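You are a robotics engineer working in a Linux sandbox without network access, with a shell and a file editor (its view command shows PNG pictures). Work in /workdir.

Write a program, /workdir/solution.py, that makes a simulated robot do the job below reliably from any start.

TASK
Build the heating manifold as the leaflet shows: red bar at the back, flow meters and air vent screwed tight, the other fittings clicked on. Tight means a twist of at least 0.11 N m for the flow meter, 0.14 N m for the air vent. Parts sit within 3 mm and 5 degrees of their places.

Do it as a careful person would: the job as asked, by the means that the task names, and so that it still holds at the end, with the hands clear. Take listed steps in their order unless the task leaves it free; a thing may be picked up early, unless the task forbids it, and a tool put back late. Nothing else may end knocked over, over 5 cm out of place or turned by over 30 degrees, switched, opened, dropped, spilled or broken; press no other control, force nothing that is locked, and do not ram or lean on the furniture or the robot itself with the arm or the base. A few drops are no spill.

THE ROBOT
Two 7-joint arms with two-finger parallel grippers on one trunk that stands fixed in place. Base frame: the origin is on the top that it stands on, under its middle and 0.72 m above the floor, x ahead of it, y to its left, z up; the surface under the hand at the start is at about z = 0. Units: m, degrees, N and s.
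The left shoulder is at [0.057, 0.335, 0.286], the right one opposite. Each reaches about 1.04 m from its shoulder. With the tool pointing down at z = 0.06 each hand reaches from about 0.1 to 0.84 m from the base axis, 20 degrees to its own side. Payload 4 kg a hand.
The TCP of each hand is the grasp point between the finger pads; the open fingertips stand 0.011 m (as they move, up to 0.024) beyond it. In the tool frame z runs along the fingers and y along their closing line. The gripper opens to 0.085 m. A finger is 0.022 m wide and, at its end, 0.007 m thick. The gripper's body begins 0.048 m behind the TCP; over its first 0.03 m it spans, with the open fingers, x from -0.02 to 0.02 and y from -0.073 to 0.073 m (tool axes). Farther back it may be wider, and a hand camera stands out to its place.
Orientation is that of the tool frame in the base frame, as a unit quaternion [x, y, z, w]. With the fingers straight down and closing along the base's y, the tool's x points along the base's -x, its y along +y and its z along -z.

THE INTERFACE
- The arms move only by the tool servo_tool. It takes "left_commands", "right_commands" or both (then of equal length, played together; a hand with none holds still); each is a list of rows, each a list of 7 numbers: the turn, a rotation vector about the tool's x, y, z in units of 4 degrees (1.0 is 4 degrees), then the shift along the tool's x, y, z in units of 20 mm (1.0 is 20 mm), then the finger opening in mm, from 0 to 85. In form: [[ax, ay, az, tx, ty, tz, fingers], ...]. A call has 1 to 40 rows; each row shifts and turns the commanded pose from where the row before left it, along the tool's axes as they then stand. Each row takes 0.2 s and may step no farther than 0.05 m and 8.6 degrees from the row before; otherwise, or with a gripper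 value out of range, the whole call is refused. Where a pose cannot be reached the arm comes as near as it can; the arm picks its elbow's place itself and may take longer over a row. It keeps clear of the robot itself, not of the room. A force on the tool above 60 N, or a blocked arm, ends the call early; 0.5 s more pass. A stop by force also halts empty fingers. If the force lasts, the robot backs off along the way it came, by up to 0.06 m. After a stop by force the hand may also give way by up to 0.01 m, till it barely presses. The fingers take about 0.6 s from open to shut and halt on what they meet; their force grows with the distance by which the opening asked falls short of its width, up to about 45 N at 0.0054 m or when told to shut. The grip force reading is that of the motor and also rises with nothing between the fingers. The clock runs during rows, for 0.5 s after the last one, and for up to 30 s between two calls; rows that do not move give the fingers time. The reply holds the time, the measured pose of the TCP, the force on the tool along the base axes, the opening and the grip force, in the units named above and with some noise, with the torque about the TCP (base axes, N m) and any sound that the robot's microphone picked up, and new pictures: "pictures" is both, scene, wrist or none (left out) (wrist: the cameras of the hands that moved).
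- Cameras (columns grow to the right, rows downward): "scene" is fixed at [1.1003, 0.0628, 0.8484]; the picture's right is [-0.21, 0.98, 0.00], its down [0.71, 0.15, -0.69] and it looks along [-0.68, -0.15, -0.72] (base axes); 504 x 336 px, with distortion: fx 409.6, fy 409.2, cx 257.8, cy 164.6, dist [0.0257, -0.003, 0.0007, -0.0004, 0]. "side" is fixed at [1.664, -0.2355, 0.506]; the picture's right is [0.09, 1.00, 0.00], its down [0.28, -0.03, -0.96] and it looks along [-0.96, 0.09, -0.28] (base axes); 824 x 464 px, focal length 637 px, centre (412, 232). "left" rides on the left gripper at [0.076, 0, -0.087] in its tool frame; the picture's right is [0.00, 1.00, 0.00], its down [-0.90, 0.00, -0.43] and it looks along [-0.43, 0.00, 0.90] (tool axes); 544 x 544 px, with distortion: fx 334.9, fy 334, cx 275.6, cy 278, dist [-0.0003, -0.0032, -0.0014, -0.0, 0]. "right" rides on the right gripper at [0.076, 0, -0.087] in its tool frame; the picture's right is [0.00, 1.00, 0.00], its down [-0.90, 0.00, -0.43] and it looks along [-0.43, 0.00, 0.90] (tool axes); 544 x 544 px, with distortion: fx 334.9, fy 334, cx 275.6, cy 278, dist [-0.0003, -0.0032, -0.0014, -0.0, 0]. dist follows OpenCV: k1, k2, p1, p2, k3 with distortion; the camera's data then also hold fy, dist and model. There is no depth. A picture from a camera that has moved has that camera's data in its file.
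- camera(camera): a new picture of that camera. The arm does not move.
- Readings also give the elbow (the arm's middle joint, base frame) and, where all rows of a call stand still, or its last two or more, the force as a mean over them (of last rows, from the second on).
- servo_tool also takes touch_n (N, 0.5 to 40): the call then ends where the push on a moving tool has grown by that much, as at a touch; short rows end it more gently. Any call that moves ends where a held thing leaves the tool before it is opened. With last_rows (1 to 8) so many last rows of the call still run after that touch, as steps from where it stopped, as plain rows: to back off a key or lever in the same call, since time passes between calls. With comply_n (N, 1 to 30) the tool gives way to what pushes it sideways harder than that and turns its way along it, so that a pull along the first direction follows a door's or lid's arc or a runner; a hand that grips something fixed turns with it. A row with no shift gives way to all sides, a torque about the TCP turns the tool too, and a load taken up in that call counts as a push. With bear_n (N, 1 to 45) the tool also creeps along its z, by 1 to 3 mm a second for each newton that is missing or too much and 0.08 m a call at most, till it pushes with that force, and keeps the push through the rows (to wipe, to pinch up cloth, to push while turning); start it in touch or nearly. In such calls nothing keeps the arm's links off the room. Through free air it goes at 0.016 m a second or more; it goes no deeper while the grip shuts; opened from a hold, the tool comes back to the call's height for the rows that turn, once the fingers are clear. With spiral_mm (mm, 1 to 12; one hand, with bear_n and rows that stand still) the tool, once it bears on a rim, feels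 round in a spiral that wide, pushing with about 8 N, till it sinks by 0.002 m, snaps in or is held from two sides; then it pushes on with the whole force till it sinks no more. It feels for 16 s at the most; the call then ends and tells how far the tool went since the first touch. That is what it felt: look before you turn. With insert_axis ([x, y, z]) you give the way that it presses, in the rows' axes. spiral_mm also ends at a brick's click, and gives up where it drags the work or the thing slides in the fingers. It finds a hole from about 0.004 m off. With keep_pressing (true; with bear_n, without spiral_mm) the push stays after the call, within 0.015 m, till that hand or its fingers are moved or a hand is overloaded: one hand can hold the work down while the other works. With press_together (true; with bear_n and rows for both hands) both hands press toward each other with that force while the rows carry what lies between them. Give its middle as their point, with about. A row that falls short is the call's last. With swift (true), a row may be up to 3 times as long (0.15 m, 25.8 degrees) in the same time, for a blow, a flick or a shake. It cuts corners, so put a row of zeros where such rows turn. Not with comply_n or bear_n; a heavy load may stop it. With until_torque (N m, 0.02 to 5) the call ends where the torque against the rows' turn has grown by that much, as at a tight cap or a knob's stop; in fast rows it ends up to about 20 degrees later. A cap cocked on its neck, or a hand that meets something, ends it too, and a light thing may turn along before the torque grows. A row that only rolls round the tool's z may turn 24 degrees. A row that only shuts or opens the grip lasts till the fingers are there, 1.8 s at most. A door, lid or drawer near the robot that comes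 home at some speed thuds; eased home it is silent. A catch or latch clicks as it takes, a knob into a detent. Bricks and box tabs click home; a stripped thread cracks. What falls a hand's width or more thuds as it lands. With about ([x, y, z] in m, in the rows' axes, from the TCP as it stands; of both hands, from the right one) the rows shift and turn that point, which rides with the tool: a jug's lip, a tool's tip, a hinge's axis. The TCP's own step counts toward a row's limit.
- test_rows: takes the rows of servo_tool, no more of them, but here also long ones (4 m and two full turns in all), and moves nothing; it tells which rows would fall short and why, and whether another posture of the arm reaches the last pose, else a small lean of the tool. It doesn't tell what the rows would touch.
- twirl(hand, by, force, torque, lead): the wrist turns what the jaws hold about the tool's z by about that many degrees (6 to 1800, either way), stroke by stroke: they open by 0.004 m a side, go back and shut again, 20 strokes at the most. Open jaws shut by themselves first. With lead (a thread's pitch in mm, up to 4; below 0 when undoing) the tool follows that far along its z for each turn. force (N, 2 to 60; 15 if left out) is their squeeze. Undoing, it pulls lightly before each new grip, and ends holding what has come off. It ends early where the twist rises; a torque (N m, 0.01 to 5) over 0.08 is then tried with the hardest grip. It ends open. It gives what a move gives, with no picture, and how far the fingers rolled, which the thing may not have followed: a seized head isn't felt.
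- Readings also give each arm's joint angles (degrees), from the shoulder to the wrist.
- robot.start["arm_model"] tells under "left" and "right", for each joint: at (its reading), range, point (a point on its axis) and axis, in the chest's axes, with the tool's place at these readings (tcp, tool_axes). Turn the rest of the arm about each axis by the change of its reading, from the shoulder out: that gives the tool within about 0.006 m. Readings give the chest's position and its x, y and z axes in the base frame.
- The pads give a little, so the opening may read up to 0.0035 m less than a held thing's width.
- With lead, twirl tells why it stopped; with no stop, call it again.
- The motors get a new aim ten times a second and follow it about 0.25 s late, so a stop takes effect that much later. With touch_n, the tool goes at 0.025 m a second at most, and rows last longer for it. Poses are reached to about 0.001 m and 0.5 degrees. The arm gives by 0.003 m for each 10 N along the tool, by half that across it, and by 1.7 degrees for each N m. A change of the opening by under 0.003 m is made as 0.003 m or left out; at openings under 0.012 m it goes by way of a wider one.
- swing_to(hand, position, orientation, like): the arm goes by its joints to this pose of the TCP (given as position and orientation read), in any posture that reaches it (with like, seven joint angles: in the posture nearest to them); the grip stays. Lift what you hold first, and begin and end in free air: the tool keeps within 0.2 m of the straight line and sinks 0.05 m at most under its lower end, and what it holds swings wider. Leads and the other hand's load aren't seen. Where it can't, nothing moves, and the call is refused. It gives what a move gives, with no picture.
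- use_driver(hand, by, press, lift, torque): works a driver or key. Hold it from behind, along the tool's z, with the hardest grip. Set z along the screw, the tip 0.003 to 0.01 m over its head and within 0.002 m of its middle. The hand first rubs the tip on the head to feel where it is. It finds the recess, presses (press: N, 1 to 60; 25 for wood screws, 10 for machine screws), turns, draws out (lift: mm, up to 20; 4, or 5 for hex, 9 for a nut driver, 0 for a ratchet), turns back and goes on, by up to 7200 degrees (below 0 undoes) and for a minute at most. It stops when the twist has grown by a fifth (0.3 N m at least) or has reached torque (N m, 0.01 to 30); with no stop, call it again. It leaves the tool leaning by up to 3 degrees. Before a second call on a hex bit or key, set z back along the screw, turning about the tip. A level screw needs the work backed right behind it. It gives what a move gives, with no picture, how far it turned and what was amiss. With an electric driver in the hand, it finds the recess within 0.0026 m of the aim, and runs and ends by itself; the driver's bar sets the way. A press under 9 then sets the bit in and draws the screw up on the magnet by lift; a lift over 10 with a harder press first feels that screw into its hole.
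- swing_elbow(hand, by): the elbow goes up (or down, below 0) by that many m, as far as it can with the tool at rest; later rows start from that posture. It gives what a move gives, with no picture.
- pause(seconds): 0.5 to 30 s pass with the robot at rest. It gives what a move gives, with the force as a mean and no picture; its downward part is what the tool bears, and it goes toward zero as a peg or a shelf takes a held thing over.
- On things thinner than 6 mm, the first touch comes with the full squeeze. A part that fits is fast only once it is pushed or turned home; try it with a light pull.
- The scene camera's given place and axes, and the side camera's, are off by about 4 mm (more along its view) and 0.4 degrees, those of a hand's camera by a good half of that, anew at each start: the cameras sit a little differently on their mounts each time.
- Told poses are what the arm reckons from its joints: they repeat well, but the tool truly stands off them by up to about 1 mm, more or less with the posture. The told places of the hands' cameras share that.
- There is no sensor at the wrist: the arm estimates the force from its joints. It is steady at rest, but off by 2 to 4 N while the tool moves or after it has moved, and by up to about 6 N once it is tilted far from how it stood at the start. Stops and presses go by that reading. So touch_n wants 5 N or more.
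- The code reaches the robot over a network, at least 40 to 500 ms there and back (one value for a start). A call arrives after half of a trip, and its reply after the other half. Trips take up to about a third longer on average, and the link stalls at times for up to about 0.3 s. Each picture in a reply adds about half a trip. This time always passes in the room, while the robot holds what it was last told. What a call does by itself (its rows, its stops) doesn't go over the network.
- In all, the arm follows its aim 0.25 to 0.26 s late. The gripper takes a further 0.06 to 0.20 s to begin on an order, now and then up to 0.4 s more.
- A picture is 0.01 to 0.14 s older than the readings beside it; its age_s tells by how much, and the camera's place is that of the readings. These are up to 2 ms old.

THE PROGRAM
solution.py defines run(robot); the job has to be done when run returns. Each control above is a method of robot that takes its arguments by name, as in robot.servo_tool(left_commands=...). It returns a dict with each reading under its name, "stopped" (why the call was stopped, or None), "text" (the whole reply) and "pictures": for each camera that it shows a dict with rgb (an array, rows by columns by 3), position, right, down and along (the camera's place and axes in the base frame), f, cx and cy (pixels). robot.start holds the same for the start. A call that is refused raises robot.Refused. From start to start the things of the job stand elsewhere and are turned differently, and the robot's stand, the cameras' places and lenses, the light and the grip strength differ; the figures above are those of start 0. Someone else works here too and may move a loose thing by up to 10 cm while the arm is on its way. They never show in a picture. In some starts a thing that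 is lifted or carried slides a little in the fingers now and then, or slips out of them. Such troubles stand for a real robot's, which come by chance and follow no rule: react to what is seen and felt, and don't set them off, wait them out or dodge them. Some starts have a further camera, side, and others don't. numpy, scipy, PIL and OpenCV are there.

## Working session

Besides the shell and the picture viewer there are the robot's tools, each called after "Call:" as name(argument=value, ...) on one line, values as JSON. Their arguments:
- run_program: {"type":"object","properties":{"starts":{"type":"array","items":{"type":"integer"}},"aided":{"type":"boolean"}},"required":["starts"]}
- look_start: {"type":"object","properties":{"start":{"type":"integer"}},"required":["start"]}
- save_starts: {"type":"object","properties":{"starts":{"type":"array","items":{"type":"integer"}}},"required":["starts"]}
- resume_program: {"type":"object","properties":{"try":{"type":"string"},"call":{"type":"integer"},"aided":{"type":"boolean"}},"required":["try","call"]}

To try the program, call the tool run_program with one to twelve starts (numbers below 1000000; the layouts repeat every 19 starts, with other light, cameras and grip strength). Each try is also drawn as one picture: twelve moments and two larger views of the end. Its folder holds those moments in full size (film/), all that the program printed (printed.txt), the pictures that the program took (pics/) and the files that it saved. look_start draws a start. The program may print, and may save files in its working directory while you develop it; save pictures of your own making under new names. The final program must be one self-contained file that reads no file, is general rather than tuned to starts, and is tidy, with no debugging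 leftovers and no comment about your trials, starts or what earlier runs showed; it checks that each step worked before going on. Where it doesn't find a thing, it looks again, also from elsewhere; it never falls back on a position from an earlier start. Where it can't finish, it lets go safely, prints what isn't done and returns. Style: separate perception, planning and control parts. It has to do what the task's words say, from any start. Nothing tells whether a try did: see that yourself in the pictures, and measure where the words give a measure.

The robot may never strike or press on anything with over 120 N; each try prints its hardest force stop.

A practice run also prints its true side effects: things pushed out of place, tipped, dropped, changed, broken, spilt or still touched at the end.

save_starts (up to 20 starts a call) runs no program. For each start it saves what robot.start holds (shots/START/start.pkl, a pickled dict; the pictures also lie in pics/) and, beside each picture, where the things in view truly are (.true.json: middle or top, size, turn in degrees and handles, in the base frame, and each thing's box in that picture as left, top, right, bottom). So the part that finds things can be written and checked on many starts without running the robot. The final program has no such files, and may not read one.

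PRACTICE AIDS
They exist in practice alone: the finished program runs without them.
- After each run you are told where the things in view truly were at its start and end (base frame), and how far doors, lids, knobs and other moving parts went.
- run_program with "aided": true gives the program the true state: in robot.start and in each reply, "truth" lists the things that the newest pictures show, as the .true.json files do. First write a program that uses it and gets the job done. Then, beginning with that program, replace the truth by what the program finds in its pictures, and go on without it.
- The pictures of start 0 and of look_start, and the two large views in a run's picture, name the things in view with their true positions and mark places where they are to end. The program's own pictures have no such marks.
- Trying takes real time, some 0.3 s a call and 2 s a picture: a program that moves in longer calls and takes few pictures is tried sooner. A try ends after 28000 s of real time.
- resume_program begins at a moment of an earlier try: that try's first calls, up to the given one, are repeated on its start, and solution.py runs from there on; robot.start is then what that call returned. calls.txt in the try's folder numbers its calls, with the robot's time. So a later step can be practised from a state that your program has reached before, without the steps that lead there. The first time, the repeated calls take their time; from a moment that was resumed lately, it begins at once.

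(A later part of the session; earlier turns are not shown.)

Call:
run_program(starts=[76,77,78,79,80,81,82,83,84,85,86,88], aided=false)

```text
start 76: the program ran to its end; ended at 1475 s after 503 calls; force stops 0; side effects: none; picture: runs/029_start76/film.png
truly, at the start (base frame, m): flow bar middle [0.447, 0.009, 0.056], turned 135.0 degrees; return bar middle [0.498, 0.06, 0.056], turned 135.0 degrees; bar clamp middle [0.608, -0.17, 0.031], turned 135.0 degrees; bar clamp middle [0.642, -0.204, 0.031], turned 135.0 degrees; bar clamp middle [0.676, -0.238, 0.031], turned 135.0 degrees; bar clamp middle [0.71, -0.272, 0.031], turned 135.0 degrees; flow meter middle [0.152, 0.067, 0.052], turned 135.0 degrees; valve actuator middle [0.494, -0.277, 0.044], turned 135.0 degrees; flow meter middle [0.108, 0.111, 0.052], turned 135.0 degrees; valve actuator middle [0.547, -0.33, 0.044], turned 135.0 degrees; flow meter middle [0.064, 0.155, 0.052], turned 135.0 degrees; valve actuator middle [0.547, -0.224, 0.044], turned 135.0 degrees; flow meter middle [0.2, 0.115, 0.052], turned 135.0 degrees; valve actuator middle [0.6, -0.277, 0.044], turned 135.0 degrees; dial thermometer middle [0.265, 0.187, 0.033], turned 135.0 degrees; red valve handle middle [0.675, -0.124, 0.028], turned 135.0 degrees
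truly, at the end (base frame, m): flow bar middle [0.328, -0.11, 0.066], turned 135.0 degrees; return bar middle [0.388, -0.051, 0.066], turned 135.0 degrees; bar clamp middle [0.286, 0.051, 0.076], turned 135.0 degrees; bar clamp middle [0.226, -0.009, 0.076], turned -45.0 degrees; bar clamp middle [0.443, -0.106, 0.076], turned 135.0 degrees; bar clamp middle [0.383, -0.166, 0.076], turned 135.0 degrees; flow meter middle [0.323, -0.105, 0.113], turned 136.0 degrees; valve actuator middle [0.312, 0.025, 0.106], turned 135.0 degrees; flow meter middle [0.287, -0.07, 0.113], turned 136.0 degrees; valve actuator middle [0.347, -0.011, 0.106], turned 134.0 degrees; flow meter middle [0.252, -0.035, 0.113], turned 137.0 degrees; valve actuator middle [0.383, -0.046, 0.106], turned 132.0 degrees; flow meter middle [0.358, -0.14, 0.113], turned 137.0 degrees; valve actuator middle [0.418, -0.081, 0.106], turned 134.0 degrees; dial thermometer middle [0.471, -0.134, 0.095], turned 134.0 degrees; red valve handle middle [0.441, -0.222, 0.1], turned 135.0 degrees
END t1475 real 2198 cpu 57 open 0

start 77: the program ran to its end; ended at 1636 s after 553 calls; force stops 0; side effects: none; picture: runs/029_start77/film.png
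truly, at the start (base frame, m): flow bar middle [0.483, -0.026, 0.056], turned 135.0 degrees; return bar middle [0.534, 0.025, 0.056], turned 135.0 degrees; bar clamp middle [0.643, -0.205, 0.031], turned 135.0 degrees; bar clamp middle [0.677, -0.239, 0.031], turned 135.0 degrees; bar clamp middle [0.711, -0.273, 0.031], turned 135.0 degrees; bar clamp middle [0.745, -0.307, 0.031], turned 135.0 degrees; flow meter middle [0.187, 0.032, 0.052], turned 135.0 degrees; valve actuator middle [0.529, -0.313, 0.044], turned 135.0 degrees; flow meter middle [0.144, 0.076, 0.052], turned 135.0 degrees; valve actuator middle [0.582, -0.366, 0.044], turned 135.0 degrees; flow meter middle [0.1, 0.12, 0.052], turned 135.0 degrees; valve actuator middle [0.582, -0.26, 0.044], turned 135.0 degrees; flow meter middle [0.235, 0.08, 0.052], turned 135.0 degrees; valve actuator middle [0.635, -0.313, 0.044], turned 135.0 degrees; dial thermometer middle [0.301, 0.152, 0.033], turned 135.0 degrees; red valve handle middle [0.711, -0.159, 0.028], turned 135.0 degrees
truly, at the end (base frame, m): flow bar middle [0.362, -0.145, 0.066], turned 135.0 degrees; return bar middle [0.423, -0.086, 0.066], turned 135.0 degrees; bar clamp middle [0.321, 0.015, 0.076], turned -45.0 degrees; bar clamp middle [0.262, -0.044, 0.076], turned 135.0 degrees; bar clamp middle [0.478, -0.141, 0.076], turned 135.0 degrees; bar clamp middle [0.419, -0.201, 0.076], turned -45.0 degrees; flow meter middle [0.357, -0.14, 0.113], turned 137.0 degrees; valve actuator middle [0.347, -0.01, 0.106], turned 92.0 degrees; flow meter middle [0.322, -0.104, 0.113], turned 138.0 degrees; valve actuator middle [0.382, -0.046, 0.106], turned 135.0 degrees; flow meter middle [0.286, -0.069, 0.113], turned 138.0 degrees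; valve actuator middle [0.418, -0.081, 0.106], turned 135.0 degrees; flow meter middle [0.393, -0.175, 0.113], turned 136.0 degrees; valve actuator middle [0.453, -0.116, 0.106], turned 135.0 degrees; dial thermometer middle [0.507, -0.169, 0.094], turned 135.0 degrees; red valve handle middle [0.475, -0.257, 0.1], turned 135.0 degrees
END t1636 real 2378 cpu 129 open 0

start 78: the program ran to its end; ended at 1691 s after 515 calls; force stops 0; side effects: none; picture: runs/029_start78/film.png
truly, at the start (base frame, m): flow bar middle [0.518, 0.009, 0.056], turned 135.0 degrees; return bar middle [0.569, 0.06, 0.056], turned 135.0 degrees; bar clamp middle [0.679, -0.17, 0.031], turned 135.0 degrees; bar clamp middle [0.713, -0.204, 0.031], turned 135.0 degrees; bar clamp middle [0.747, -0.238, 0.031], turned 135.0 degrees; bar clamp middle [0.781, -0.272, 0.031], turned 135.0 degrees; flow meter middle [0.223, 0.067, 0.052], turned 135.0 degrees; valve actuator middle [0.564, -0.277, 0.044], turned 135.0 degrees; flow meter middle [0.179, 0.111, 0.052], turned 135.0 degrees; valve actuator middle [0.617, -0.33, 0.044], turned 135.0 degrees; flow meter middle [0.135, 0.155, 0.052], turned 135.0 degrees; valve actuator middle [0.617, -0.224, 0.044], turned 135.0 degrees; flow meter middle [0.271, 0.115, 0.052], turned 135.0 degrees; valve actuator middle [0.67, -0.277, 0.044], turned 135.0 degrees; dial thermometer middle [0.336, 0.187, 0.033], turned 135.0 degrees; red valve handle middle [0.746, -0.124, 0.028], turned 135.0 degrees
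truly, at the end (base frame, m): flow bar middle [0.399, -0.11, 0.066], turned 135.0 degrees; return bar middle [0.458, -0.051, 0.066], turned 135.0 degrees; bar clamp middle [0.357, 0.051, 0.076], turned -45.0 degrees; bar clamp middle [0.297, -0.009, 0.076], turned 135.0 degrees; bar clamp middle [0.514, -0.106, 0.076], turned 135.0 degrees; bar clamp middle [0.454, -0.166, 0.076], turned -45.0 degrees; flow meter middle [0.393, -0.105, 0.113], turned 127.0 degrees; valve actuator middle [0.382, 0.025, 0.106], turned 135.0 degrees; flow meter middle [0.358, -0.07, 0.113], turned 136.0 degrees; valve actuator middle [0.418, -0.01, 0.106], turned 129.0 degrees; flow meter middle [0.322, -0.035, 0.113], turned 137.0 degrees; valve actuator middle [0.453, -0.045, 0.106], turned 129.0 degrees; flow meter middle [0.429, -0.14, 0.113], turned 137.0 degrees; valve actuator middle [0.489, -0.081, 0.106], turned 135.0 degrees; dial thermometer middle [0.542, -0.133, 0.094], turned 135.0 degrees; red valve handle middle [0.511, -0.222, 0.1], turned 135.0 degrees
END t1691 real 2385 cpu 62 open 0

start 79: the program ran to its end; ended at 1684 s after 504 calls; force stops 0; side effects: none; picture: runs/029_start79/film.png
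truly, at the start (base frame, m): flow bar middle [0.518, 0.009, 0.056], turned 135.0 degrees; return bar middle [0.569, 0.06, 0.056], turned 135.0 degrees; bar clamp middle [0.679, -0.17, 0.031], turned 135.0 degrees; bar clamp middle [0.713, -0.204, 0.031], turned 135.0 degrees; bar clamp middle [0.747, -0.238, 0.031], turned 135.0 degrees; bar clamp middle [0.781, -0.272, 0.031], turned 135.0 degrees; flow meter middle [0.223, 0.067, 0.052], turned 135.0 degrees; valve actuator middle [0.564, -0.277, 0.044], turned 135.0 degrees; flow meter middle [0.179, 0.111, 0.052], turned 135.0 degrees; valve actuator middle [0.617, -0.33, 0.044], turned 135.0 degrees; flow meter middle [0.135, 0.155, 0.052], turned 135.0 degrees; valve actuator middle [0.617, -0.224, 0.044], turned 135.0 degrees; flow meter middle [0.271, 0.115, 0.052], turned 135.0 degrees; valve actuator middle [0.67, -0.277, 0.044], turned 135.0 degrees; dial thermometer middle [0.336, 0.187, 0.033], turned 135.0 degrees; red valve handle middle [0.746, -0.124, 0.028], turned 135.0 degrees
truly, at the end (base frame, m): flow bar middle [0.399, -0.11, 0.066], turned 135.0 degrees; return bar middle [0.458, -0.05, 0.066], turned 135.0 degrees; bar clamp middle [0.357, 0.051, 0.076], turned 135.0 degrees; bar clamp middle [0.297, -0.009, 0.076], turned 135.0 degrees; bar clamp middle [0.514, -0.106, 0.076], turned 135.0 degrees; bar clamp middle [0.454, -0.166, 0.076], turned -45.0 degrees; flow meter middle [0.393, -0.105, 0.113], turned 136.0 degrees; valve actuator middle [0.381, 0.026, 0.106], turned 135.0 degrees; flow meter middle [0.358, -0.07, 0.113], turned 136.0 degrees; valve actuator middle [0.417, -0.01, 0.106], turned 135.0 degrees; flow meter middle [0.322, -0.034, 0.113], turned 138.0 degrees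; valve actuator middle [0.452, -0.045, 0.106], turned 135.0 degrees; flow meter middle [0.429, -0.14, 0.113], turned 137.0 degrees; valve actuator middle [0.488, -0.08, 0.106], turned 135.0 degrees; dial thermometer middle [0.541, -0.133, 0.094], turned 135.0 degrees; red valve handle middle [0.511, -0.222, 0.1], turned 135.0 degrees
END t1684 real 2360 cpu 81 open 0

start 80: the program ran to its end; ended at 1539 s after 515 calls; force stops 0; side effects: none; picture: runs/029_start80/film.png
truly, at the start (base frame, m): flow bar middle [0.573, 0.14, 0.056], turned 90.0 degrees; return bar middle [0.645, 0.14, 0.056], turned 90.0 degrees; bar clamp middle [0.56, -0.1, 0.031], turned 90.0 degrees; bar clamp middle [0.56, -0.148, 0.031], turned 90.0 degrees; bar clamp middle [0.56, -0.196, 0.031], turned 90.0 degrees; bar clamp middle [0.56, -0.244, 0.031], turned 90.0 degrees; flow meter middle [0.405, 0.39, 0.052], turned 90.0 degrees; valve actuator middle [0.403, -0.095, 0.044], turned 90.0 degrees; flow meter middle [0.405, 0.452, 0.052], turned 90.0 degrees; valve actuator middle [0.403, -0.17, 0.044], turned 90.0 degrees; flow meter middle [0.405, 0.514, 0.052], turned 90.0 degrees; valve actuator middle [0.478, -0.095, 0.044], turned 90.0 degrees; flow meter middle [0.473, 0.39, 0.052], turned 90.0 degrees; valve actuator middle [0.478, -0.17, 0.044], turned 90.0 degrees; dial thermometer middle [0.57, 0.395, 0.033], turned 90.0 degrees; red valve handle middle [0.64, -0.115, 0.028], turned 90.0 degrees
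truly, at the end (base frame, m): flow bar middle [0.404, 0.141, 0.066], turned 90.0 degrees; return bar middle [0.488, 0.14, 0.066], turned 90.0 degrees; bar clamp middle [0.488, 0.284, 0.076], turned -90.0 degrees; bar clamp middle [0.404, 0.284, 0.076], turned 90.0 degrees; bar clamp middle [0.488, 0.062, 0.076], turned -90.0 degrees; bar clamp middle [0.404, 0.062, 0.076], turned -90.0 degrees; flow meter middle [0.404, 0.149, 0.113], turned 92.0 degrees; valve actuator middle [0.488, 0.248, 0.106], turned 90.0 degrees; flow meter middle [0.404, 0.199, 0.113], turned 92.0 degrees; valve actuator middle [0.488, 0.198, 0.106], turned 91.0 degrees; flow meter middle [0.404, 0.249, 0.113], turned 93.0 degrees; valve actuator middle [0.488, 0.148, 0.106], turned 90.0 degrees; flow meter middle [0.404, 0.099, 0.113], turned 93.0 degrees; valve actuator middle [0.488, 0.098, 0.106], turned 90.0 degrees; dial thermometer middle [0.489, 0.023, 0.094], turned 90.0 degrees; red valve handle middle [0.405, -0.017, 0.1], turned 90.0 degrees
END t1539 real 2250 cpu 27 open 0

start 81: the program ran to its end; ended at 1509 s after 512 calls; force stops 0; side effects: none; picture: runs/029_start81/film.png
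truly, at the start (base frame, m): flow bar middle [0.518, 0.009, 0.056], turned 135.0 degrees; return bar middle [0.569, 0.06, 0.056], turned 135.0 degrees; bar clamp middle [0.679, -0.17, 0.031], turned 135.0 degrees; bar clamp middle [0.713, -0.204, 0.031], turned 135.0 degrees; bar clamp middle [0.747, -0.238, 0.031], turned 135.0 degrees; bar clamp middle [0.781, -0.272, 0.031], turned 135.0 degrees; flow meter middle [0.223, 0.067, 0.052], turned 135.0 degrees; valve actuator middle [0.564, -0.277, 0.044], turned 135.0 degrees; flow meter middle [0.179, 0.111, 0.052], turned 135.0 degrees; valve actuator middle [0.617, -0.33, 0.044], turned 135.0 degrees; flow meter middle [0.135, 0.155, 0.052], turned 135.0 degrees; valve actuator middle [0.617, -0.224, 0.044], turned 135.0 degrees; flow meter middle [0.271, 0.115, 0.052], turned 135.0 degrees; valve actuator middle [0.67, -0.277, 0.044], turned 135.0 degrees; dial thermometer middle [0.336, 0.187, 0.033], turned 135.0 degrees; red valve handle middle [0.746, -0.124, 0.028], turned 135.0 degrees
truly, at the end (base frame, m): flow bar middle [0.399, -0.111, 0.066], turned 135.0 degrees; return bar middle [0.458, -0.051, 0.066], turned 135.0 degrees; bar clamp middle [0.297, -0.009, 0.076], turned -45.0 degrees; bar clamp middle [0.357, 0.05, 0.076], turned 135.0 degrees; bar clamp middle [0.514, -0.107, 0.076], turned -45.0 degrees; bar clamp middle [0.454, -0.166, 0.076], turned -45.0 degrees; flow meter middle [0.394, -0.106, 0.113], turned 137.0 degrees; valve actuator middle [0.382, 0.025, 0.106], turned 135.0 degrees; flow meter middle [0.359, -0.071, 0.113], turned 137.0 degrees; valve actuator middle [0.417, -0.01, 0.106], turned 135.0 degrees; flow meter middle [0.323, -0.035, 0.113], turned 137.0 degrees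; valve actuator middle [0.453, -0.045, 0.106], turned 135.0 degrees; flow meter middle [0.43, -0.141, 0.113], turned 137.0 degrees; valve actuator middle [0.488, -0.08, 0.106], turned 136.0 degrees; dial thermometer middle [0.542, -0.133, 0.094], turned 135.0 degrees; red valve handle middle [0.512, -0.223, 0.1], turned 135.0 degrees
END t1509 real 2252 cpu 74 open 0

start 82: the program ran to its end; ended at 1588 s after 513 calls; force stops 0; side effects: none; picture: runs/029_start82/film.png
truly, at the start (base frame, m): flow bar middle [0.573, 0.14, 0.056], turned 90.0 degrees; return bar middle [0.645, 0.14, 0.056], turned 90.0 degrees; bar clamp middle [0.56, -0.1, 0.031], turned 90.0 degrees; bar clamp middle [0.56, -0.148, 0.031], turned 90.0 degrees; bar clamp middle [0.56, -0.196, 0.031], turned 90.0 degrees; bar clamp middle [0.56, -0.244, 0.031], turned 90.0 degrees; flow meter middle [0.405, 0.39, 0.052], turned 90.0 degrees; valve actuator middle [0.403, -0.095, 0.044], turned 90.0 degrees; flow meter middle [0.405, 0.452, 0.052], turned 90.0 degrees; valve actuator middle [0.403, -0.17, 0.044], turned 90.0 degrees; flow meter middle [0.405, 0.514, 0.052], turned 90.0 degrees; valve actuator middle [0.478, -0.095, 0.044], turned 90.0 degrees; flow meter middle [0.473, 0.39, 0.052], turned 90.0 degrees; valve actuator middle [0.478, -0.17, 0.044], turned 90.0 degrees; dial thermometer middle [0.57, 0.395, 0.033], turned 90.0 degrees; red valve handle middle [0.64, -0.115, 0.028], turned 90.0 degrees
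truly, at the end (base frame, m): flow bar middle [0.404, 0.14, 0.066], turned 90.0 degrees; return bar middle [0.488, 0.14, 0.066], turned 90.0 degrees; bar clamp middle [0.488, 0.284, 0.076], turned -90.0 degrees; bar clamp middle [0.404, 0.284, 0.076], turned 90.0 degrees; bar clamp middle [0.488, 0.062, 0.076], turned -90.0 degrees; bar clamp middle [0.404, 0.062, 0.076], turned -90.0 degrees; flow meter middle [0.404, 0.148, 0.113], turned 93.0 degrees; valve actuator middle [0.488, 0.247, 0.106], turned 90.0 degrees; flow meter middle [0.404, 0.198, 0.113], turned 92.0 degrees; valve actuator middle [0.488, 0.197, 0.106], turned 90.0 degrees; flow meter middle [0.404, 0.248, 0.113], turned 93.0 degrees; valve actuator middle [0.488, 0.147, 0.106], turned 90.0 degrees; flow meter middle [0.404, 0.098, 0.113], turned 94.0 degrees; valve actuator middle [0.488, 0.097, 0.106], turned 90.0 degrees; dial thermometer middle [0.489, 0.022, 0.094], turned 90.0 degrees; red valve handle middle [0.405, -0.018, 0.1], turned 90.0 degrees
END t1587 real 2318 cpu 28 open 0

start 83: the program ran to its end; ended at 1566 s after 484 calls; force stops 0; side effects: none; picture: runs/029_start83/film.png
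truly, at the start (base frame, m): flow bar middle [0.518, 0.009, 0.056], turned 135.0 degrees; return bar middle [0.569, 0.06, 0.056], turned 135.0 degrees; bar clamp middle [0.679, -0.17, 0.031], turned 135.0 degrees; bar clamp middle [0.713, -0.204, 0.031], turned 135.0 degrees; bar clamp middle [0.747, -0.238, 0.031], turned 135.0 degrees; bar clamp middle [0.781, -0.272, 0.031], turned 135.0 degrees; flow meter middle [0.223, 0.067, 0.052], turned 135.0 degrees; valve actuator middle [0.564, -0.277, 0.044], turned 135.0 degrees; flow meter middle [0.179, 0.111, 0.052], turned 135.0 degrees; valve actuator middle [0.617, -0.33, 0.044], turned 135.0 degrees; flow meter middle [0.135, 0.155, 0.052], turned 135.0 degrees; valve actuator middle [0.617, -0.224, 0.044], turned 135.0 degrees; flow meter middle [0.271, 0.115, 0.052], turned 135.0 degrees; valve actuator middle [0.67, -0.277, 0.044], turned 135.0 degrees; dial thermometer middle [0.336, 0.187, 0.033], turned 135.0 degrees; red valve handle middle [0.746, -0.124, 0.028], turned 135.0 degrees
truly, at the end (base frame, m): flow bar middle [0.398, -0.11, 0.066], turned 135.0 degrees; return bar middle [0.457, -0.05, 0.066], turned 135.0 degrees; bar clamp middle [0.356, 0.051, 0.076], turned 135.0 degrees; bar clamp middle [0.297, -0.009, 0.076], turned -45.0 degrees; bar clamp middle [0.513, -0.106, 0.076], turned -45.0 degrees; bar clamp middle [0.454, -0.166, 0.076], turned 135.0 degrees; flow meter middle [0.393, -0.105, 0.113], turned 137.0 degrees; valve actuator middle [0.381, 0.026, 0.106], turned 135.0 degrees; flow meter middle [0.357, -0.07, 0.113], turned 137.0 degrees; valve actuator middle [0.416, -0.01, 0.106], turned 134.0 degrees; flow meter middle [0.322, -0.034, 0.113], turned 137.0 degrees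; valve actuator middle [0.452, -0.045, 0.106], turned 135.0 degrees; flow meter middle [0.428, -0.14, 0.113], turned 137.0 degrees; valve actuator middle [0.487, -0.081, 0.106], turned 134.0 degrees; dial thermometer middle [0.54, -0.134, 0.094], turned 128.0 degrees; red valve handle middle [0.511, -0.222, 0.1], turned 135.0 degrees
END t1566 real 2312 cpu 29 open 0

start 84: the program ran to its end; ended at 1566 s after 533 calls; force stops 0; side effects: none; picture: runs/029_start84/film.png
truly, at the start (base frame, m): flow bar middle [0.573, 0.14, 0.056], turned 90.0 degrees; return bar middle [0.645, 0.14, 0.056], turned 90.0 degrees; bar clamp middle [0.56, -0.1, 0.031], turned 90.0 degrees; bar clamp middle [0.56, -0.148, 0.031], turned 90.0 degrees; bar clamp middle [0.56, -0.196, 0.031], turned 90.0 degrees; bar clamp middle [0.56, -0.244, 0.031], turned 90.0 degrees; flow meter middle [0.405, 0.39, 0.052], turned 90.0 degrees; valve actuator middle [0.403, -0.095, 0.044], turned 90.0 degrees; flow meter middle [0.405, 0.452, 0.052], turned 90.0 degrees; valve actuator middle [0.403, -0.17, 0.044], turned 90.0 degrees; flow meter middle [0.405, 0.514, 0.052], turned 90.0 degrees; valve actuator middle [0.478, -0.095, 0.044], turned 90.0 degrees; flow meter middle [0.473, 0.39, 0.052], turned 90.0 degrees; valve actuator middle [0.478, -0.17, 0.044], turned 90.0 degrees; dial thermometer middle [0.57, 0.395, 0.033], turned 90.0 degrees; red valve handle middle [0.64, -0.115, 0.028], turned 90.0 degrees
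truly, at the end (base frame, m): flow bar middle [0.404, 0.141, 0.066], turned 90.0 degrees; return bar middle [0.488, 0.14, 0.066], turned 90.0 degrees; bar clamp middle [0.488, 0.284, 0.076], turned -90.0 degrees; bar clamp middle [0.404, 0.284, 0.076], turned 90.0 degrees; bar clamp middle [0.488, 0.062, 0.076], turned -90.0 degrees; bar clamp middle [0.404, 0.062, 0.076], turned 89.0 degrees; flow meter middle [0.404, 0.149, 0.113], turned 93.0 degrees; valve actuator middle [0.488, 0.247, 0.106], turned 85.0 degrees; flow meter middle [0.404, 0.199, 0.113], turned 92.0 degrees; valve actuator middle [0.488, 0.197, 0.106], turned 86.0 degrees; flow meter middle [0.404, 0.249, 0.113], turned 91.0 degrees; valve actuator middle [0.488, 0.147, 0.106], turned 91.0 degrees; flow meter middle [0.404, 0.099, 0.113], turned 92.0 degrees; valve actuator middle [0.488, 0.097, 0.106], turned 89.0 degrees; dial thermometer middle [0.489, 0.022, 0.094], turned 81.0 degrees; red valve handle middle [0.405, -0.017, 0.1], turned 90.0 degrees
END t1566 real 2342 cpu 58 open 0

start 85: the program ran to its end; ended at 1501 s after 513 calls; force stops 0; side effects: none; picture: runs/029_start85/film.png
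truly, at the start (base frame, m): flow bar middle [0.518, 0.01, 0.056], turned 135.0 degrees; return bar middle [0.569, 0.06, 0.056], turned 135.0 degrees; bar clamp middle [0.679, -0.17, 0.031], turned 135.0 degrees; bar clamp middle [0.713, -0.204, 0.031], turned 135.0 degrees; bar clamp middle [0.747, -0.238, 0.031], turned 135.0 degrees; bar clamp middle [0.781, -0.272, 0.031], turned 135.0 degrees; flow meter middle [0.223, 0.067, 0.052], turned 135.0 degrees; valve actuator middle [0.564, -0.277, 0.044], turned 135.0 degrees; flow meter middle [0.179, 0.111, 0.052], turned 135.0 degrees; valve actuator middle [0.617, -0.33, 0.044], turned 135.0 degrees; flow meter middle [0.135, 0.155, 0.052], turned 135.0 degrees; valve actuator middle [0.617, -0.224, 0.044], turned 135.0 degrees; flow meter middle [0.271, 0.115, 0.052], turned 135.0 degrees; valve actuator middle [0.67, -0.277, 0.044], turned 135.0 degrees; dial thermometer middle [0.336, 0.187, 0.033], turned 135.0 degrees; red valve handle middle [0.746, -0.124, 0.028], turned 135.0 degrees
truly, at the end (base frame, m): flow bar middle [0.4, -0.111, 0.066], turned 135.0 degrees; return bar middle [0.458, -0.051, 0.066], turned 135.0 degrees; bar clamp middle [0.357, 0.051, 0.076], turned -45.0 degrees; bar clamp middle [0.297, -0.009, 0.076], turned 135.0 degrees; bar clamp middle [0.514, -0.106, 0.076], turned 135.0 degrees; bar clamp middle [0.454, -0.166, 0.076], turned 135.0 degrees; flow meter middle [0.394, -0.106, 0.113], turned 137.0 degrees; valve actuator middle [0.382, 0.025, 0.106], turned 135.0 degrees; flow meter middle [0.359, -0.07, 0.113], turned 138.0 degrees; valve actuator middle [0.418, -0.01, 0.106], turned 135.0 degrees; flow meter middle [0.323, -0.035, 0.113], turned 143.0 degrees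; valve actuator middle [0.453, -0.046, 0.106], turned 130.0 degrees; flow meter middle [0.43, -0.141, 0.113], turned 137.0 degrees; valve actuator middle [0.489, -0.081, 0.106], turned 142.0 degrees; dial thermometer middle [0.542, -0.134, 0.094], turned 136.0 degrees; red valve handle middle [0.512, -0.222, 0.1], turned 134.0 degrees
END t1501 real 2222 cpu 68 open 0

start 86: the program ran to its end; ended at 1510 s after 497 calls; force stops 0; side effects: none; picture: runs/029_start86/film.png
truly, at the start (base frame, m): flow bar middle [0.518, 0.009, 0.056], turned 135.0 degrees; return bar middle [0.569, 0.06, 0.056], turned 135.0 degrees; bar clamp middle [0.679, -0.17, 0.031], turned 135.0 degrees; bar clamp middle [0.713, -0.204, 0.031], turned 135.0 degrees; bar clamp middle [0.747, -0.238, 0.031], turned 135.0 degrees; bar clamp middle [0.781, -0.272, 0.031], turned 135.0 degrees; flow meter middle [0.223, 0.067, 0.052], turned 135.0 degrees; valve actuator middle [0.564, -0.277, 0.044], turned 135.0 degrees; flow meter middle [0.179, 0.111, 0.052], turned 135.0 degrees; valve actuator middle [0.617, -0.33, 0.044], turned 135.0 degrees; flow meter middle [0.135, 0.155, 0.052], turned 135.0 degrees; valve actuator middle [0.617, -0.224, 0.044], turned 135.0 degrees; flow meter middle [0.271, 0.115, 0.052], turned 135.0 degrees; valve actuator middle [0.67, -0.277, 0.044], turned 135.0 degrees; dial thermometer middle [0.336, 0.187, 0.033], turned 135.0 degrees; red valve handle middle [0.746, -0.124, 0.028], turned 135.0 degrees
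truly, at the end (base frame, m): flow bar middle [0.398, -0.11, 0.066], turned 135.0 degrees; return bar middle [0.458, -0.051, 0.066], turned 135.0 degrees; bar clamp middle [0.357, 0.051, 0.076], turned -45.0 degrees; bar clamp middle [0.297, -0.009, 0.076], turned 135.0 degrees; bar clamp middle [0.514, -0.106, 0.076], turned -45.0 degrees; bar clamp middle [0.454, -0.166, 0.076], turned -45.0 degrees; flow meter middle [0.393, -0.105, 0.113], turned 137.0 degrees; valve actuator middle [0.382, 0.025, 0.106], turned 136.0 degrees; flow meter middle [0.358, -0.07, 0.113], turned 136.0 degrees; valve actuator middle [0.418, -0.01, 0.106], turned 135.0 degrees; flow meter middle [0.322, -0.034, 0.113], turned 136.0 degrees; valve actuator middle [0.453, -0.046, 0.106], turned 135.0 degrees; flow meter middle [0.428, -0.14, 0.113], turned 136.0 degrees; valve actuator middle [0.489, -0.081, 0.106], turned 135.0 degrees; dial thermometer middle [0.542, -0.133, 0.094], turned 135.0 degrees; red valve handle middle [0.511, -0.222, 0.1], turned 135.0 degrees
END t1510 real 2216 cpu 28 open 0

start 88: the program ran to its end; ended at 1647 s after 497 calls; force stops 0; side effects: none; picture: runs/029_start88/film.png
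truly, at the start (base frame, m): flow bar middle [0.518, 0.009, 0.056], turned 135.0 degrees; return bar middle [0.569, 0.06, 0.056], turned 135.0 degrees; bar clamp middle [0.679, -0.17, 0.031], turned 135.0 degrees; bar clamp middle [0.713, -0.204, 0.031], turned 135.0 degrees; bar clamp middle [0.747, -0.238, 0.031], turned 135.0 degrees; bar clamp middle [0.781, -0.272, 0.031], turned 135.0 degrees; flow meter middle [0.223, 0.067, 0.052], turned 135.0 degrees; valve actuator middle [0.564, -0.277, 0.044], turned 135.0 degrees; flow meter middle [0.179, 0.111, 0.052], turned 135.0 degrees; valve actuator middle [0.617, -0.33, 0.044], turned 135.0 degrees; flow meter middle [0.135, 0.155, 0.052], turned 135.0 degrees; valve actuator middle [0.617, -0.224, 0.044], turned 135.0 degrees; flow meter middle [0.271, 0.115, 0.052], turned 135.0 degrees; valve actuator middle [0.67, -0.277, 0.044], turned 135.0 degrees; dial thermometer middle [0.336, 0.187, 0.033], turned 135.0 degrees; red valve handle middle [0.746, -0.124, 0.028], turned 135.0 degrees
truly, at the end (base frame, m): flow bar middle [0.399, -0.11, 0.066], turned 135.0 degrees; return bar middle [0.458, -0.05, 0.066], turned 135.0 degrees; bar clamp middle [0.357, 0.051, 0.076], turned -45.0 degrees; bar clamp middle [0.297, -0.009, 0.076], turned 135.0 degrees; bar clamp middle [0.514, -0.106, 0.076], turned -45.0 degrees; bar clamp middle [0.454, -0.166, 0.076], turned -45.0 degrees; flow meter middle [0.393, -0.105, 0.113], turned 137.0 degrees; valve actuator middle [0.381, 0.026, 0.106], turned 135.0 degrees; flow meter middle [0.358, -0.07, 0.113], turned 137.0 degrees; valve actuator middle [0.417, -0.01, 0.106], turned 135.0 degrees; flow meter middle [0.322, -0.034, 0.113], turned 136.0 degrees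; valve actuator middle [0.452, -0.045, 0.106], turned 135.0 degrees; flow meter middle [0.429, -0.14, 0.113], turned 136.0 degrees; valve actuator middle [0.488, -0.08, 0.106], turned 136.0 degrees; dial thermometer middle [0.541, -0.133, 0.094], turned 135.0 degrees; red valve handle middle [0.511, -0.222, 0.1], turned 135.0 degrees
END t1647 real 2321 cpu 28 open 0
```

```bash
cd /workdir; for d in runs/029_start*; do echo "## $d"; grep -E "MISHAP|left the tool|thud|crack|Traceback|NOTE|PLAN move" $d/log.txt | sed 's/q\[[^]]*\]//' | cut -c1-220; done; ls runs/029_start76 runs/029_start76/film | grep -v state_
```

```text
## runs/029_start76
!! MISHAP the valve actuator is not where it was t1111
  NOTE valve actuator (-275.1,-106.1,18.0|0.0|-0.0,-0.0) t0
## runs/029_start77
    r t1228 30r  (-257.5,28.5,141.7|0.3|0.1,-0.1) F[-1.2  1.9 -1. ] g5.8  stopped in row 7 (right hand): the held thing left the tool; the commanded pose is now the measured one
!! MISHAP the right arm was stopped: stopped in row 7 (right hand): the held thing left the tool; the commanded pose is now the measured one t1228
Trouble: the right arm was stopped: stopped in row 7 (right hand): the held thing left the tool; the commanded pose is now the measured one.
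  NOTE valve actuator (-272.3,10.2,37.3|75.5|-14.5,-75.5) t89
  PLAN move valve actuator t89>0 w40/47.0 right part(-272.3,10.2,37.3|75.5|-14.5,-75.5) tool(-280.9,-23.1,47.3|75.5|-8.0,-32.6) aim(-365.0,-18.6,52.5|14.9|52.3,12.2) cost 295 1.7s
  NOTE valve actuator (-374.1,-23.2,18.0|0.0|-0.0,0.0) t0
!! MISHAP the valve actuator is not where it was t1360
  NOTE valve actuator (-415.1,-62.4,18.0|0.0|0.0,0.0) t0
## runs/029_start78
    r t1303 29r  (-324.6,41.8,137.0|0.2|0.2,-0.2) F[-0.9  0.2  0.1] g0.0  stopped in row 6 (right hand): the held thing left the tool; the commanded pose is now the measured one
!! MISHAP the right arm was stopped: stopped in row 6 (right hand): the held thing left the tool; the commanded pose is now the measured one t1303
Trouble: the right arm was stopped: stopped in row 6 (right hand): the held thing left the tool; the commanded pose is now the measured one.
  NOTE valve actuator (-338.9,40.8,18.0|0.0|0.0,0.0) t0
## runs/029_start79
!! MISHAP the bar clamp is not where it was t451
  NOTE bar clamp (-285.7,-136.7,18.0|2.9|-0.0,0.0) t0
## runs/029_start80
## runs/029_start81
!! MISHAP the fingers met something beside the bar clamp t254
  NOTE bar clamp (-321.7,-158.1,18.0|-0.5|0.0,0.0) t0
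## runs/029_start82
## runs/029_start83
## runs/029_start84
!! MISHAP the valve actuator is not where it was t1164
  NOTE valve actuator (-298.4,-74.0,18.0|0.0|-0.0,0.0) t0
## runs/029_start85
    r t1355 21r  (-289.5,-191.2,118.3|-0.3|6.0,-0.2) F[ 0.5  0.2 -0.6] g0.0  hardest press of base, trunk or arm so far: 34 N | stopped in row 4 (right hand): the held thing left the tool; the commanded pose is now the m
!! MISHAP the right arm was stopped: stopped in row 4 (right hand): the held thing left the tool; the commanded pose is now the measured one t1355
Trouble: the right arm was stopped: stopped in row 4 (right hand): the held thing left the tool; the commanded pose is now the measured one.
  NOTE red valve handle (-292.5,-191.6,18.0|-1.1|0.0,0.0) t0
## runs/029_start86
## runs/029_start88
runs/029_start76:
calls.txt
film
film.png
log.txt
looks.pkl
pics
printed.txt
solution.py

runs/029_start76/film:
00_0s.png
01_37s.png
02_82s.png
03_109s.png
04_169s.png
05_237s.png
06_339s.png
07_543s.png
08_896s.png
09_1084s.png
10_1281s.png
11_1475s.png
```

```bash
cd /workdir && for d in runs/029_start*; do echo "## $d $(grep -c 'hardest press' $d/log.txt)"; grep "hardest press" $d/log.txt | awk '{m=$0; sub(/.*hardest press/,"",m); sub(/\|.*/,"",m); if (m!=p) print; p=m}' | cut -c1-220; done; grep -l "hardest press" runs/*/log.txt | head -40
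```

```text
## runs/029_start76 0
## runs/029_start77 0
## runs/029_start78 0
## runs/029_start79 0
## runs/029_start80 0
## runs/029_start81 0
## runs/029_start82 0
## runs/029_start83 0
## runs/029_start84 0
## runs/029_start85 355
    r t348 17r touch_n (-418.7,-112.9,49.2|-179.8|6.0,0.4) F[ 1.1 -0.1  2. ] g64.1 q[ -5  79 -63  32  66  83 112] the right upper arm leant on something, up to 32 N | hardest press of base, trunk or arm so far: 32 N
    r t351 7r  (-418.6,-111.8,44.9|-179.8|6.0,0.4) F[ 1.3 -2.1  2.3] g64.1 q[ -5  79 -63  33  66  83 111] the right upper arm leant on something, up to 34 N | hardest press of base, trunk or arm so far: 34 N
    r t369 15r touch_n (-112.1,45.8,90.5|179.9|6.5,0.2) F[2.3 0.8 1.2] g48.1 q[-13  53 -68 109  64  65  52] hardest press of base, trunk or arm so far: 34 N | stopped in row 13 (right hand): TOUCH; 
    r t371 6r  (-112.2,45.7,90.4|179.9|6.6,0.4) F[3.2 0.5 6. ] g48.1 q[-13  53 -68 109  64  65  52] hardest press of base, trunk or arm so far: 34 N
    r t408 15r touch_n (-114.2,-38.5,91.3|-179.9|0.2,0.3) F[0.6 0.6 1. ] g48.1 q[ -8  60 -68  90  59  70  64] hardest press of base, trunk or arm so far: 34 N | stopped in row 15 (right hand): TOUCH; 
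    r t410 6r  (-114.2,-38.7,91.2|-179.9|0.2,0.4) F[0.9 2.2 6.4] g48.1 q[ -8  60 -68  90  59  70  64] hardest press of base, trunk or arm so far: 34 N
    r t449 14r touch_n (-77.4,45.7,144.5|-179.8|0.0,-0.1) F[0.4 1.1 1.8] g14.8 q[-16  50 -75 105  52  69  59] hardest press of base, trunk or arm so far: 34 N | stopped in row 11 (right hand): TOUCH; 
    r t544 24r  (-76.6,45.5,181.7|-180.0|0.2,0.1) F[ 0.2  0.9 -1.7] g22.3 q[  2  27 -35 103  18  56  90] hardest press of base, trunk or arm so far: 34 N
    r t576 13r touch_n (-28.6,46.0,144.9|-179.5|0.3,-0.0) F[1.1 0.6 1.8] g14.8 q[ 17  26 -23 108  14  48  88] hardest press of base, trunk or arm so far: 34 N | stopped in row 11 (right hand): TOUCH; 
    r t671 24r  (-28.7,46.8,181.3|-179.9|0.1,-0.1) F[ 1.1  0.6 -0.5] g22.3 q[ 15  23 -26 105  12  54  89] hardest press of base, trunk or arm so far: 34 N
    r t703 14r touch_n (21.6,46.2,144.2|179.6|-0.3,-0.2) F[2.4 2.6 2. ] g14.8 q[ 41  24   1 110  -1  46  95] hardest press of base, trunk or arm so far: 34 N | stopped in row 10 (right hand): TOUCH; 
    r t799 24r  (21.1,46.4,181.4|-179.6|-0.3,0.0) F[ 1.2  1.3 -0.8] g22.3 q[ 29  21 -16 107   7  53  88] hardest press of base, trunk or arm so far: 34 N
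    r t831 13r touch_n (70.6,46.6,144.9|179.8|0.0,-0.1) F[0.6 2.1 1.2] g14.8 q[ 36  25 -16 110   9  47  78] hardest press of base, trunk or arm so far: 34 N | stopped in row 10 (right hand): TOUCH; 
    r t928 24r  (71.0,46.4,182.2|-179.4|0.1,0.2) F[ 1.7  1.8 -2. ] g22.3 q[ 42  20  -8 107   3  53  84] hardest press of base, trunk or arm so far: 34 N
    r t957 14r touch_n (142.0,46.2,136.2|179.6|0.1,0.0) F[1.3 0.6 1.2] g29.9 q[ 53  26  -6 109   4  46  72] hardest press of base, trunk or arm so far: 34 N | stopped in row 11 (right hand): TOUCH; 
    r t1058 33r  (140.3,47.1,168.9|-179.9|-0.0,0.1) F[ 1.1  0.1 -0.6] g44.7 q[ 39  25 -26 106  13  52  64] hardest press of base, trunk or arm so far: 34 N
    r t1092 14r touch_n (-78.7,-37.7,124.2|-0.0|-0.0,-0.0) F[0.7 1.  1.3] g39.7 q[ 54  40  40  93 -29  58 -50] hardest press of base, trunk or arm so far: 34 N | stopped in row 14 (right hand): TOUCH; 
    r t1094 6r  (-79.0,-38.0,124.1|-0.0|-0.0,-0.0) F[1.  2.3 7.1] g39.7 q[ 54  40  40  93 -29  58 -50] hardest press of base, trunk or arm so far: 34 N
    r t1138 14r touch_n (-28.7,-38.2,123.4|0.4|0.0,-0.4) F[2.  0.7 0.6] g39.7 q[ 60  39  39  95 -28  57 -56] hardest press of base, trunk or arm so far: 34 N | stopped in row 14 (right hand): TOUCH; 
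    r t1140 6r  (-28.6,-38.6,123.2|0.4|-0.0,-0.3) F[2.5 2.1 6.2] g39.7 q[ 60  39  39  95 -28  56 -56] hardest press of base, trunk or arm so far: 34 N
    r t1185 14r touch_n (21.6,-38.6,122.9|-0.1|0.4,0.2) F[0.6 0.4 2.1] g40.0 q[ 66  38  38  96 -27  55 -63] hardest press of base, trunk or arm so far: 34 N | stopped in row 13 (right hand): TOUCH; 
    r t1187 6r  (21.7,-38.8,122.8|-0.1|0.3,0.2) F[0.8 2.  7.9] g40.0 q[ 66  38  38  96 -27  55 -63] hardest press of base, trunk or arm so far: 34 N
    r t1234 14r touch_n (71.7,-39.0,123.4|-0.1|-0.7,-0.1) F[1.6 0.4 0.3] g40.0 q[ 70  38  35  96 -26  55 -69] hardest press of base, trunk or arm so far: 34 N | stopped in row 13 (right hand): TOUCH; 
    r t1236 6r  (71.7,-39.2,123.3|-0.1|-0.7,-0.1) F[1.6 3.  6.4] g40.0 q[ 70  38  35  96 -26  55 -69] hardest press of base, trunk or arm so far: 34 N
    r t1275 14r touch_n (-154.0,45.9,126.9|-0.2|0.1,0.0) F[1.  0.9 0.7] g40.0 q[ 42  33  37 104 -25  51 -40] hardest press of base, trunk or arm so far: 34 N | stopped in row 9 (right hand): TOUCH; 
    r t1277 6r  (-154.1,45.8,126.8|-0.2|-0.0,0.1) F[1.6 2.3 7.4] g40.0 q[ 42  33  37 104 -25  51 -40] hardest press of base, trunk or arm so far: 34 N
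    r t1322 13r touch_n (-153.0,-39.7,125.6|0.6|0.0,-0.1) F[1.8 1.3 1.8] g40.0 q[ 42  42  34  87 -26  59 -46] hardest press of base, trunk or arm so far: 34 N | stopped in row 9 (right hand): TOUCH; 
    r t1324 6r  (-152.9,-39.6,125.6|0.6|0.1,0.2) F[0.5 0.9 7. ] g40.0 q[ 42  42  34  88 -26  59 -46] hardest press of base, trunk or arm so far: 34 N
    r t1355 21r  (-289.5,-191.2,118.3|-0.3|6.0,-0.2) F[ 0.5  0.2 -0.6] g0.0 q[ 26  68  35  27 -27  86 -57] hardest press of base, trunk or arm so far: 34 N | stopped in row 4 (right hand): the held thing left the tool; t
    r t1356 1r  (-289.6,-191.2,118.0|-0.3|5.8,-0.3) F[ 1.4 -0.1  0.2] g8.1 q[ 26  69  35  27 -27  86 -57] hardest press of base, trunk or arm so far: 34 N
    r t1426 13r touch_n (-193.5,44.9,120.8|-0.4|5.5,0.2) F[-0.1 -0.4  2. ] g15.9 q[ 27  32  16 102  -5  44 -56] hardest press of base, trunk or arm so far: 34 N | stopped in row 12 (right hand): TOUCH; 
    r t1428 6r  (-193.7,44.9,120.6|-0.4|5.7,0.1) F[-0.2  0.1  6.7] g15.9 q[ 27  32  16 103  -5  44 -56] hardest press of base, trunk or arm so far: 34 N
    r t1473 13r touch_n (-187.1,-39.5,121.2|-0.2|20.5,-0.1) F[ 2.4 -0.1  3.8] g15.9 q[ 46  40  26  94   5  43 -75] hardest press of base, trunk or arm so far: 34 N | stopped in row 12 (right hand): TOUCH; 
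    r t1475 6r  (-187.1,-39.6,121.0|-0.1|20.5,0.1) F[3.4 0.4 8.5] g15.9 q[ 46  40  26  94   5  43 -75] hardest press of base, trunk or arm so far: 34 N
## runs/029_start86 0
## runs/029_start88 0
runs/029_start85/log.txt
```

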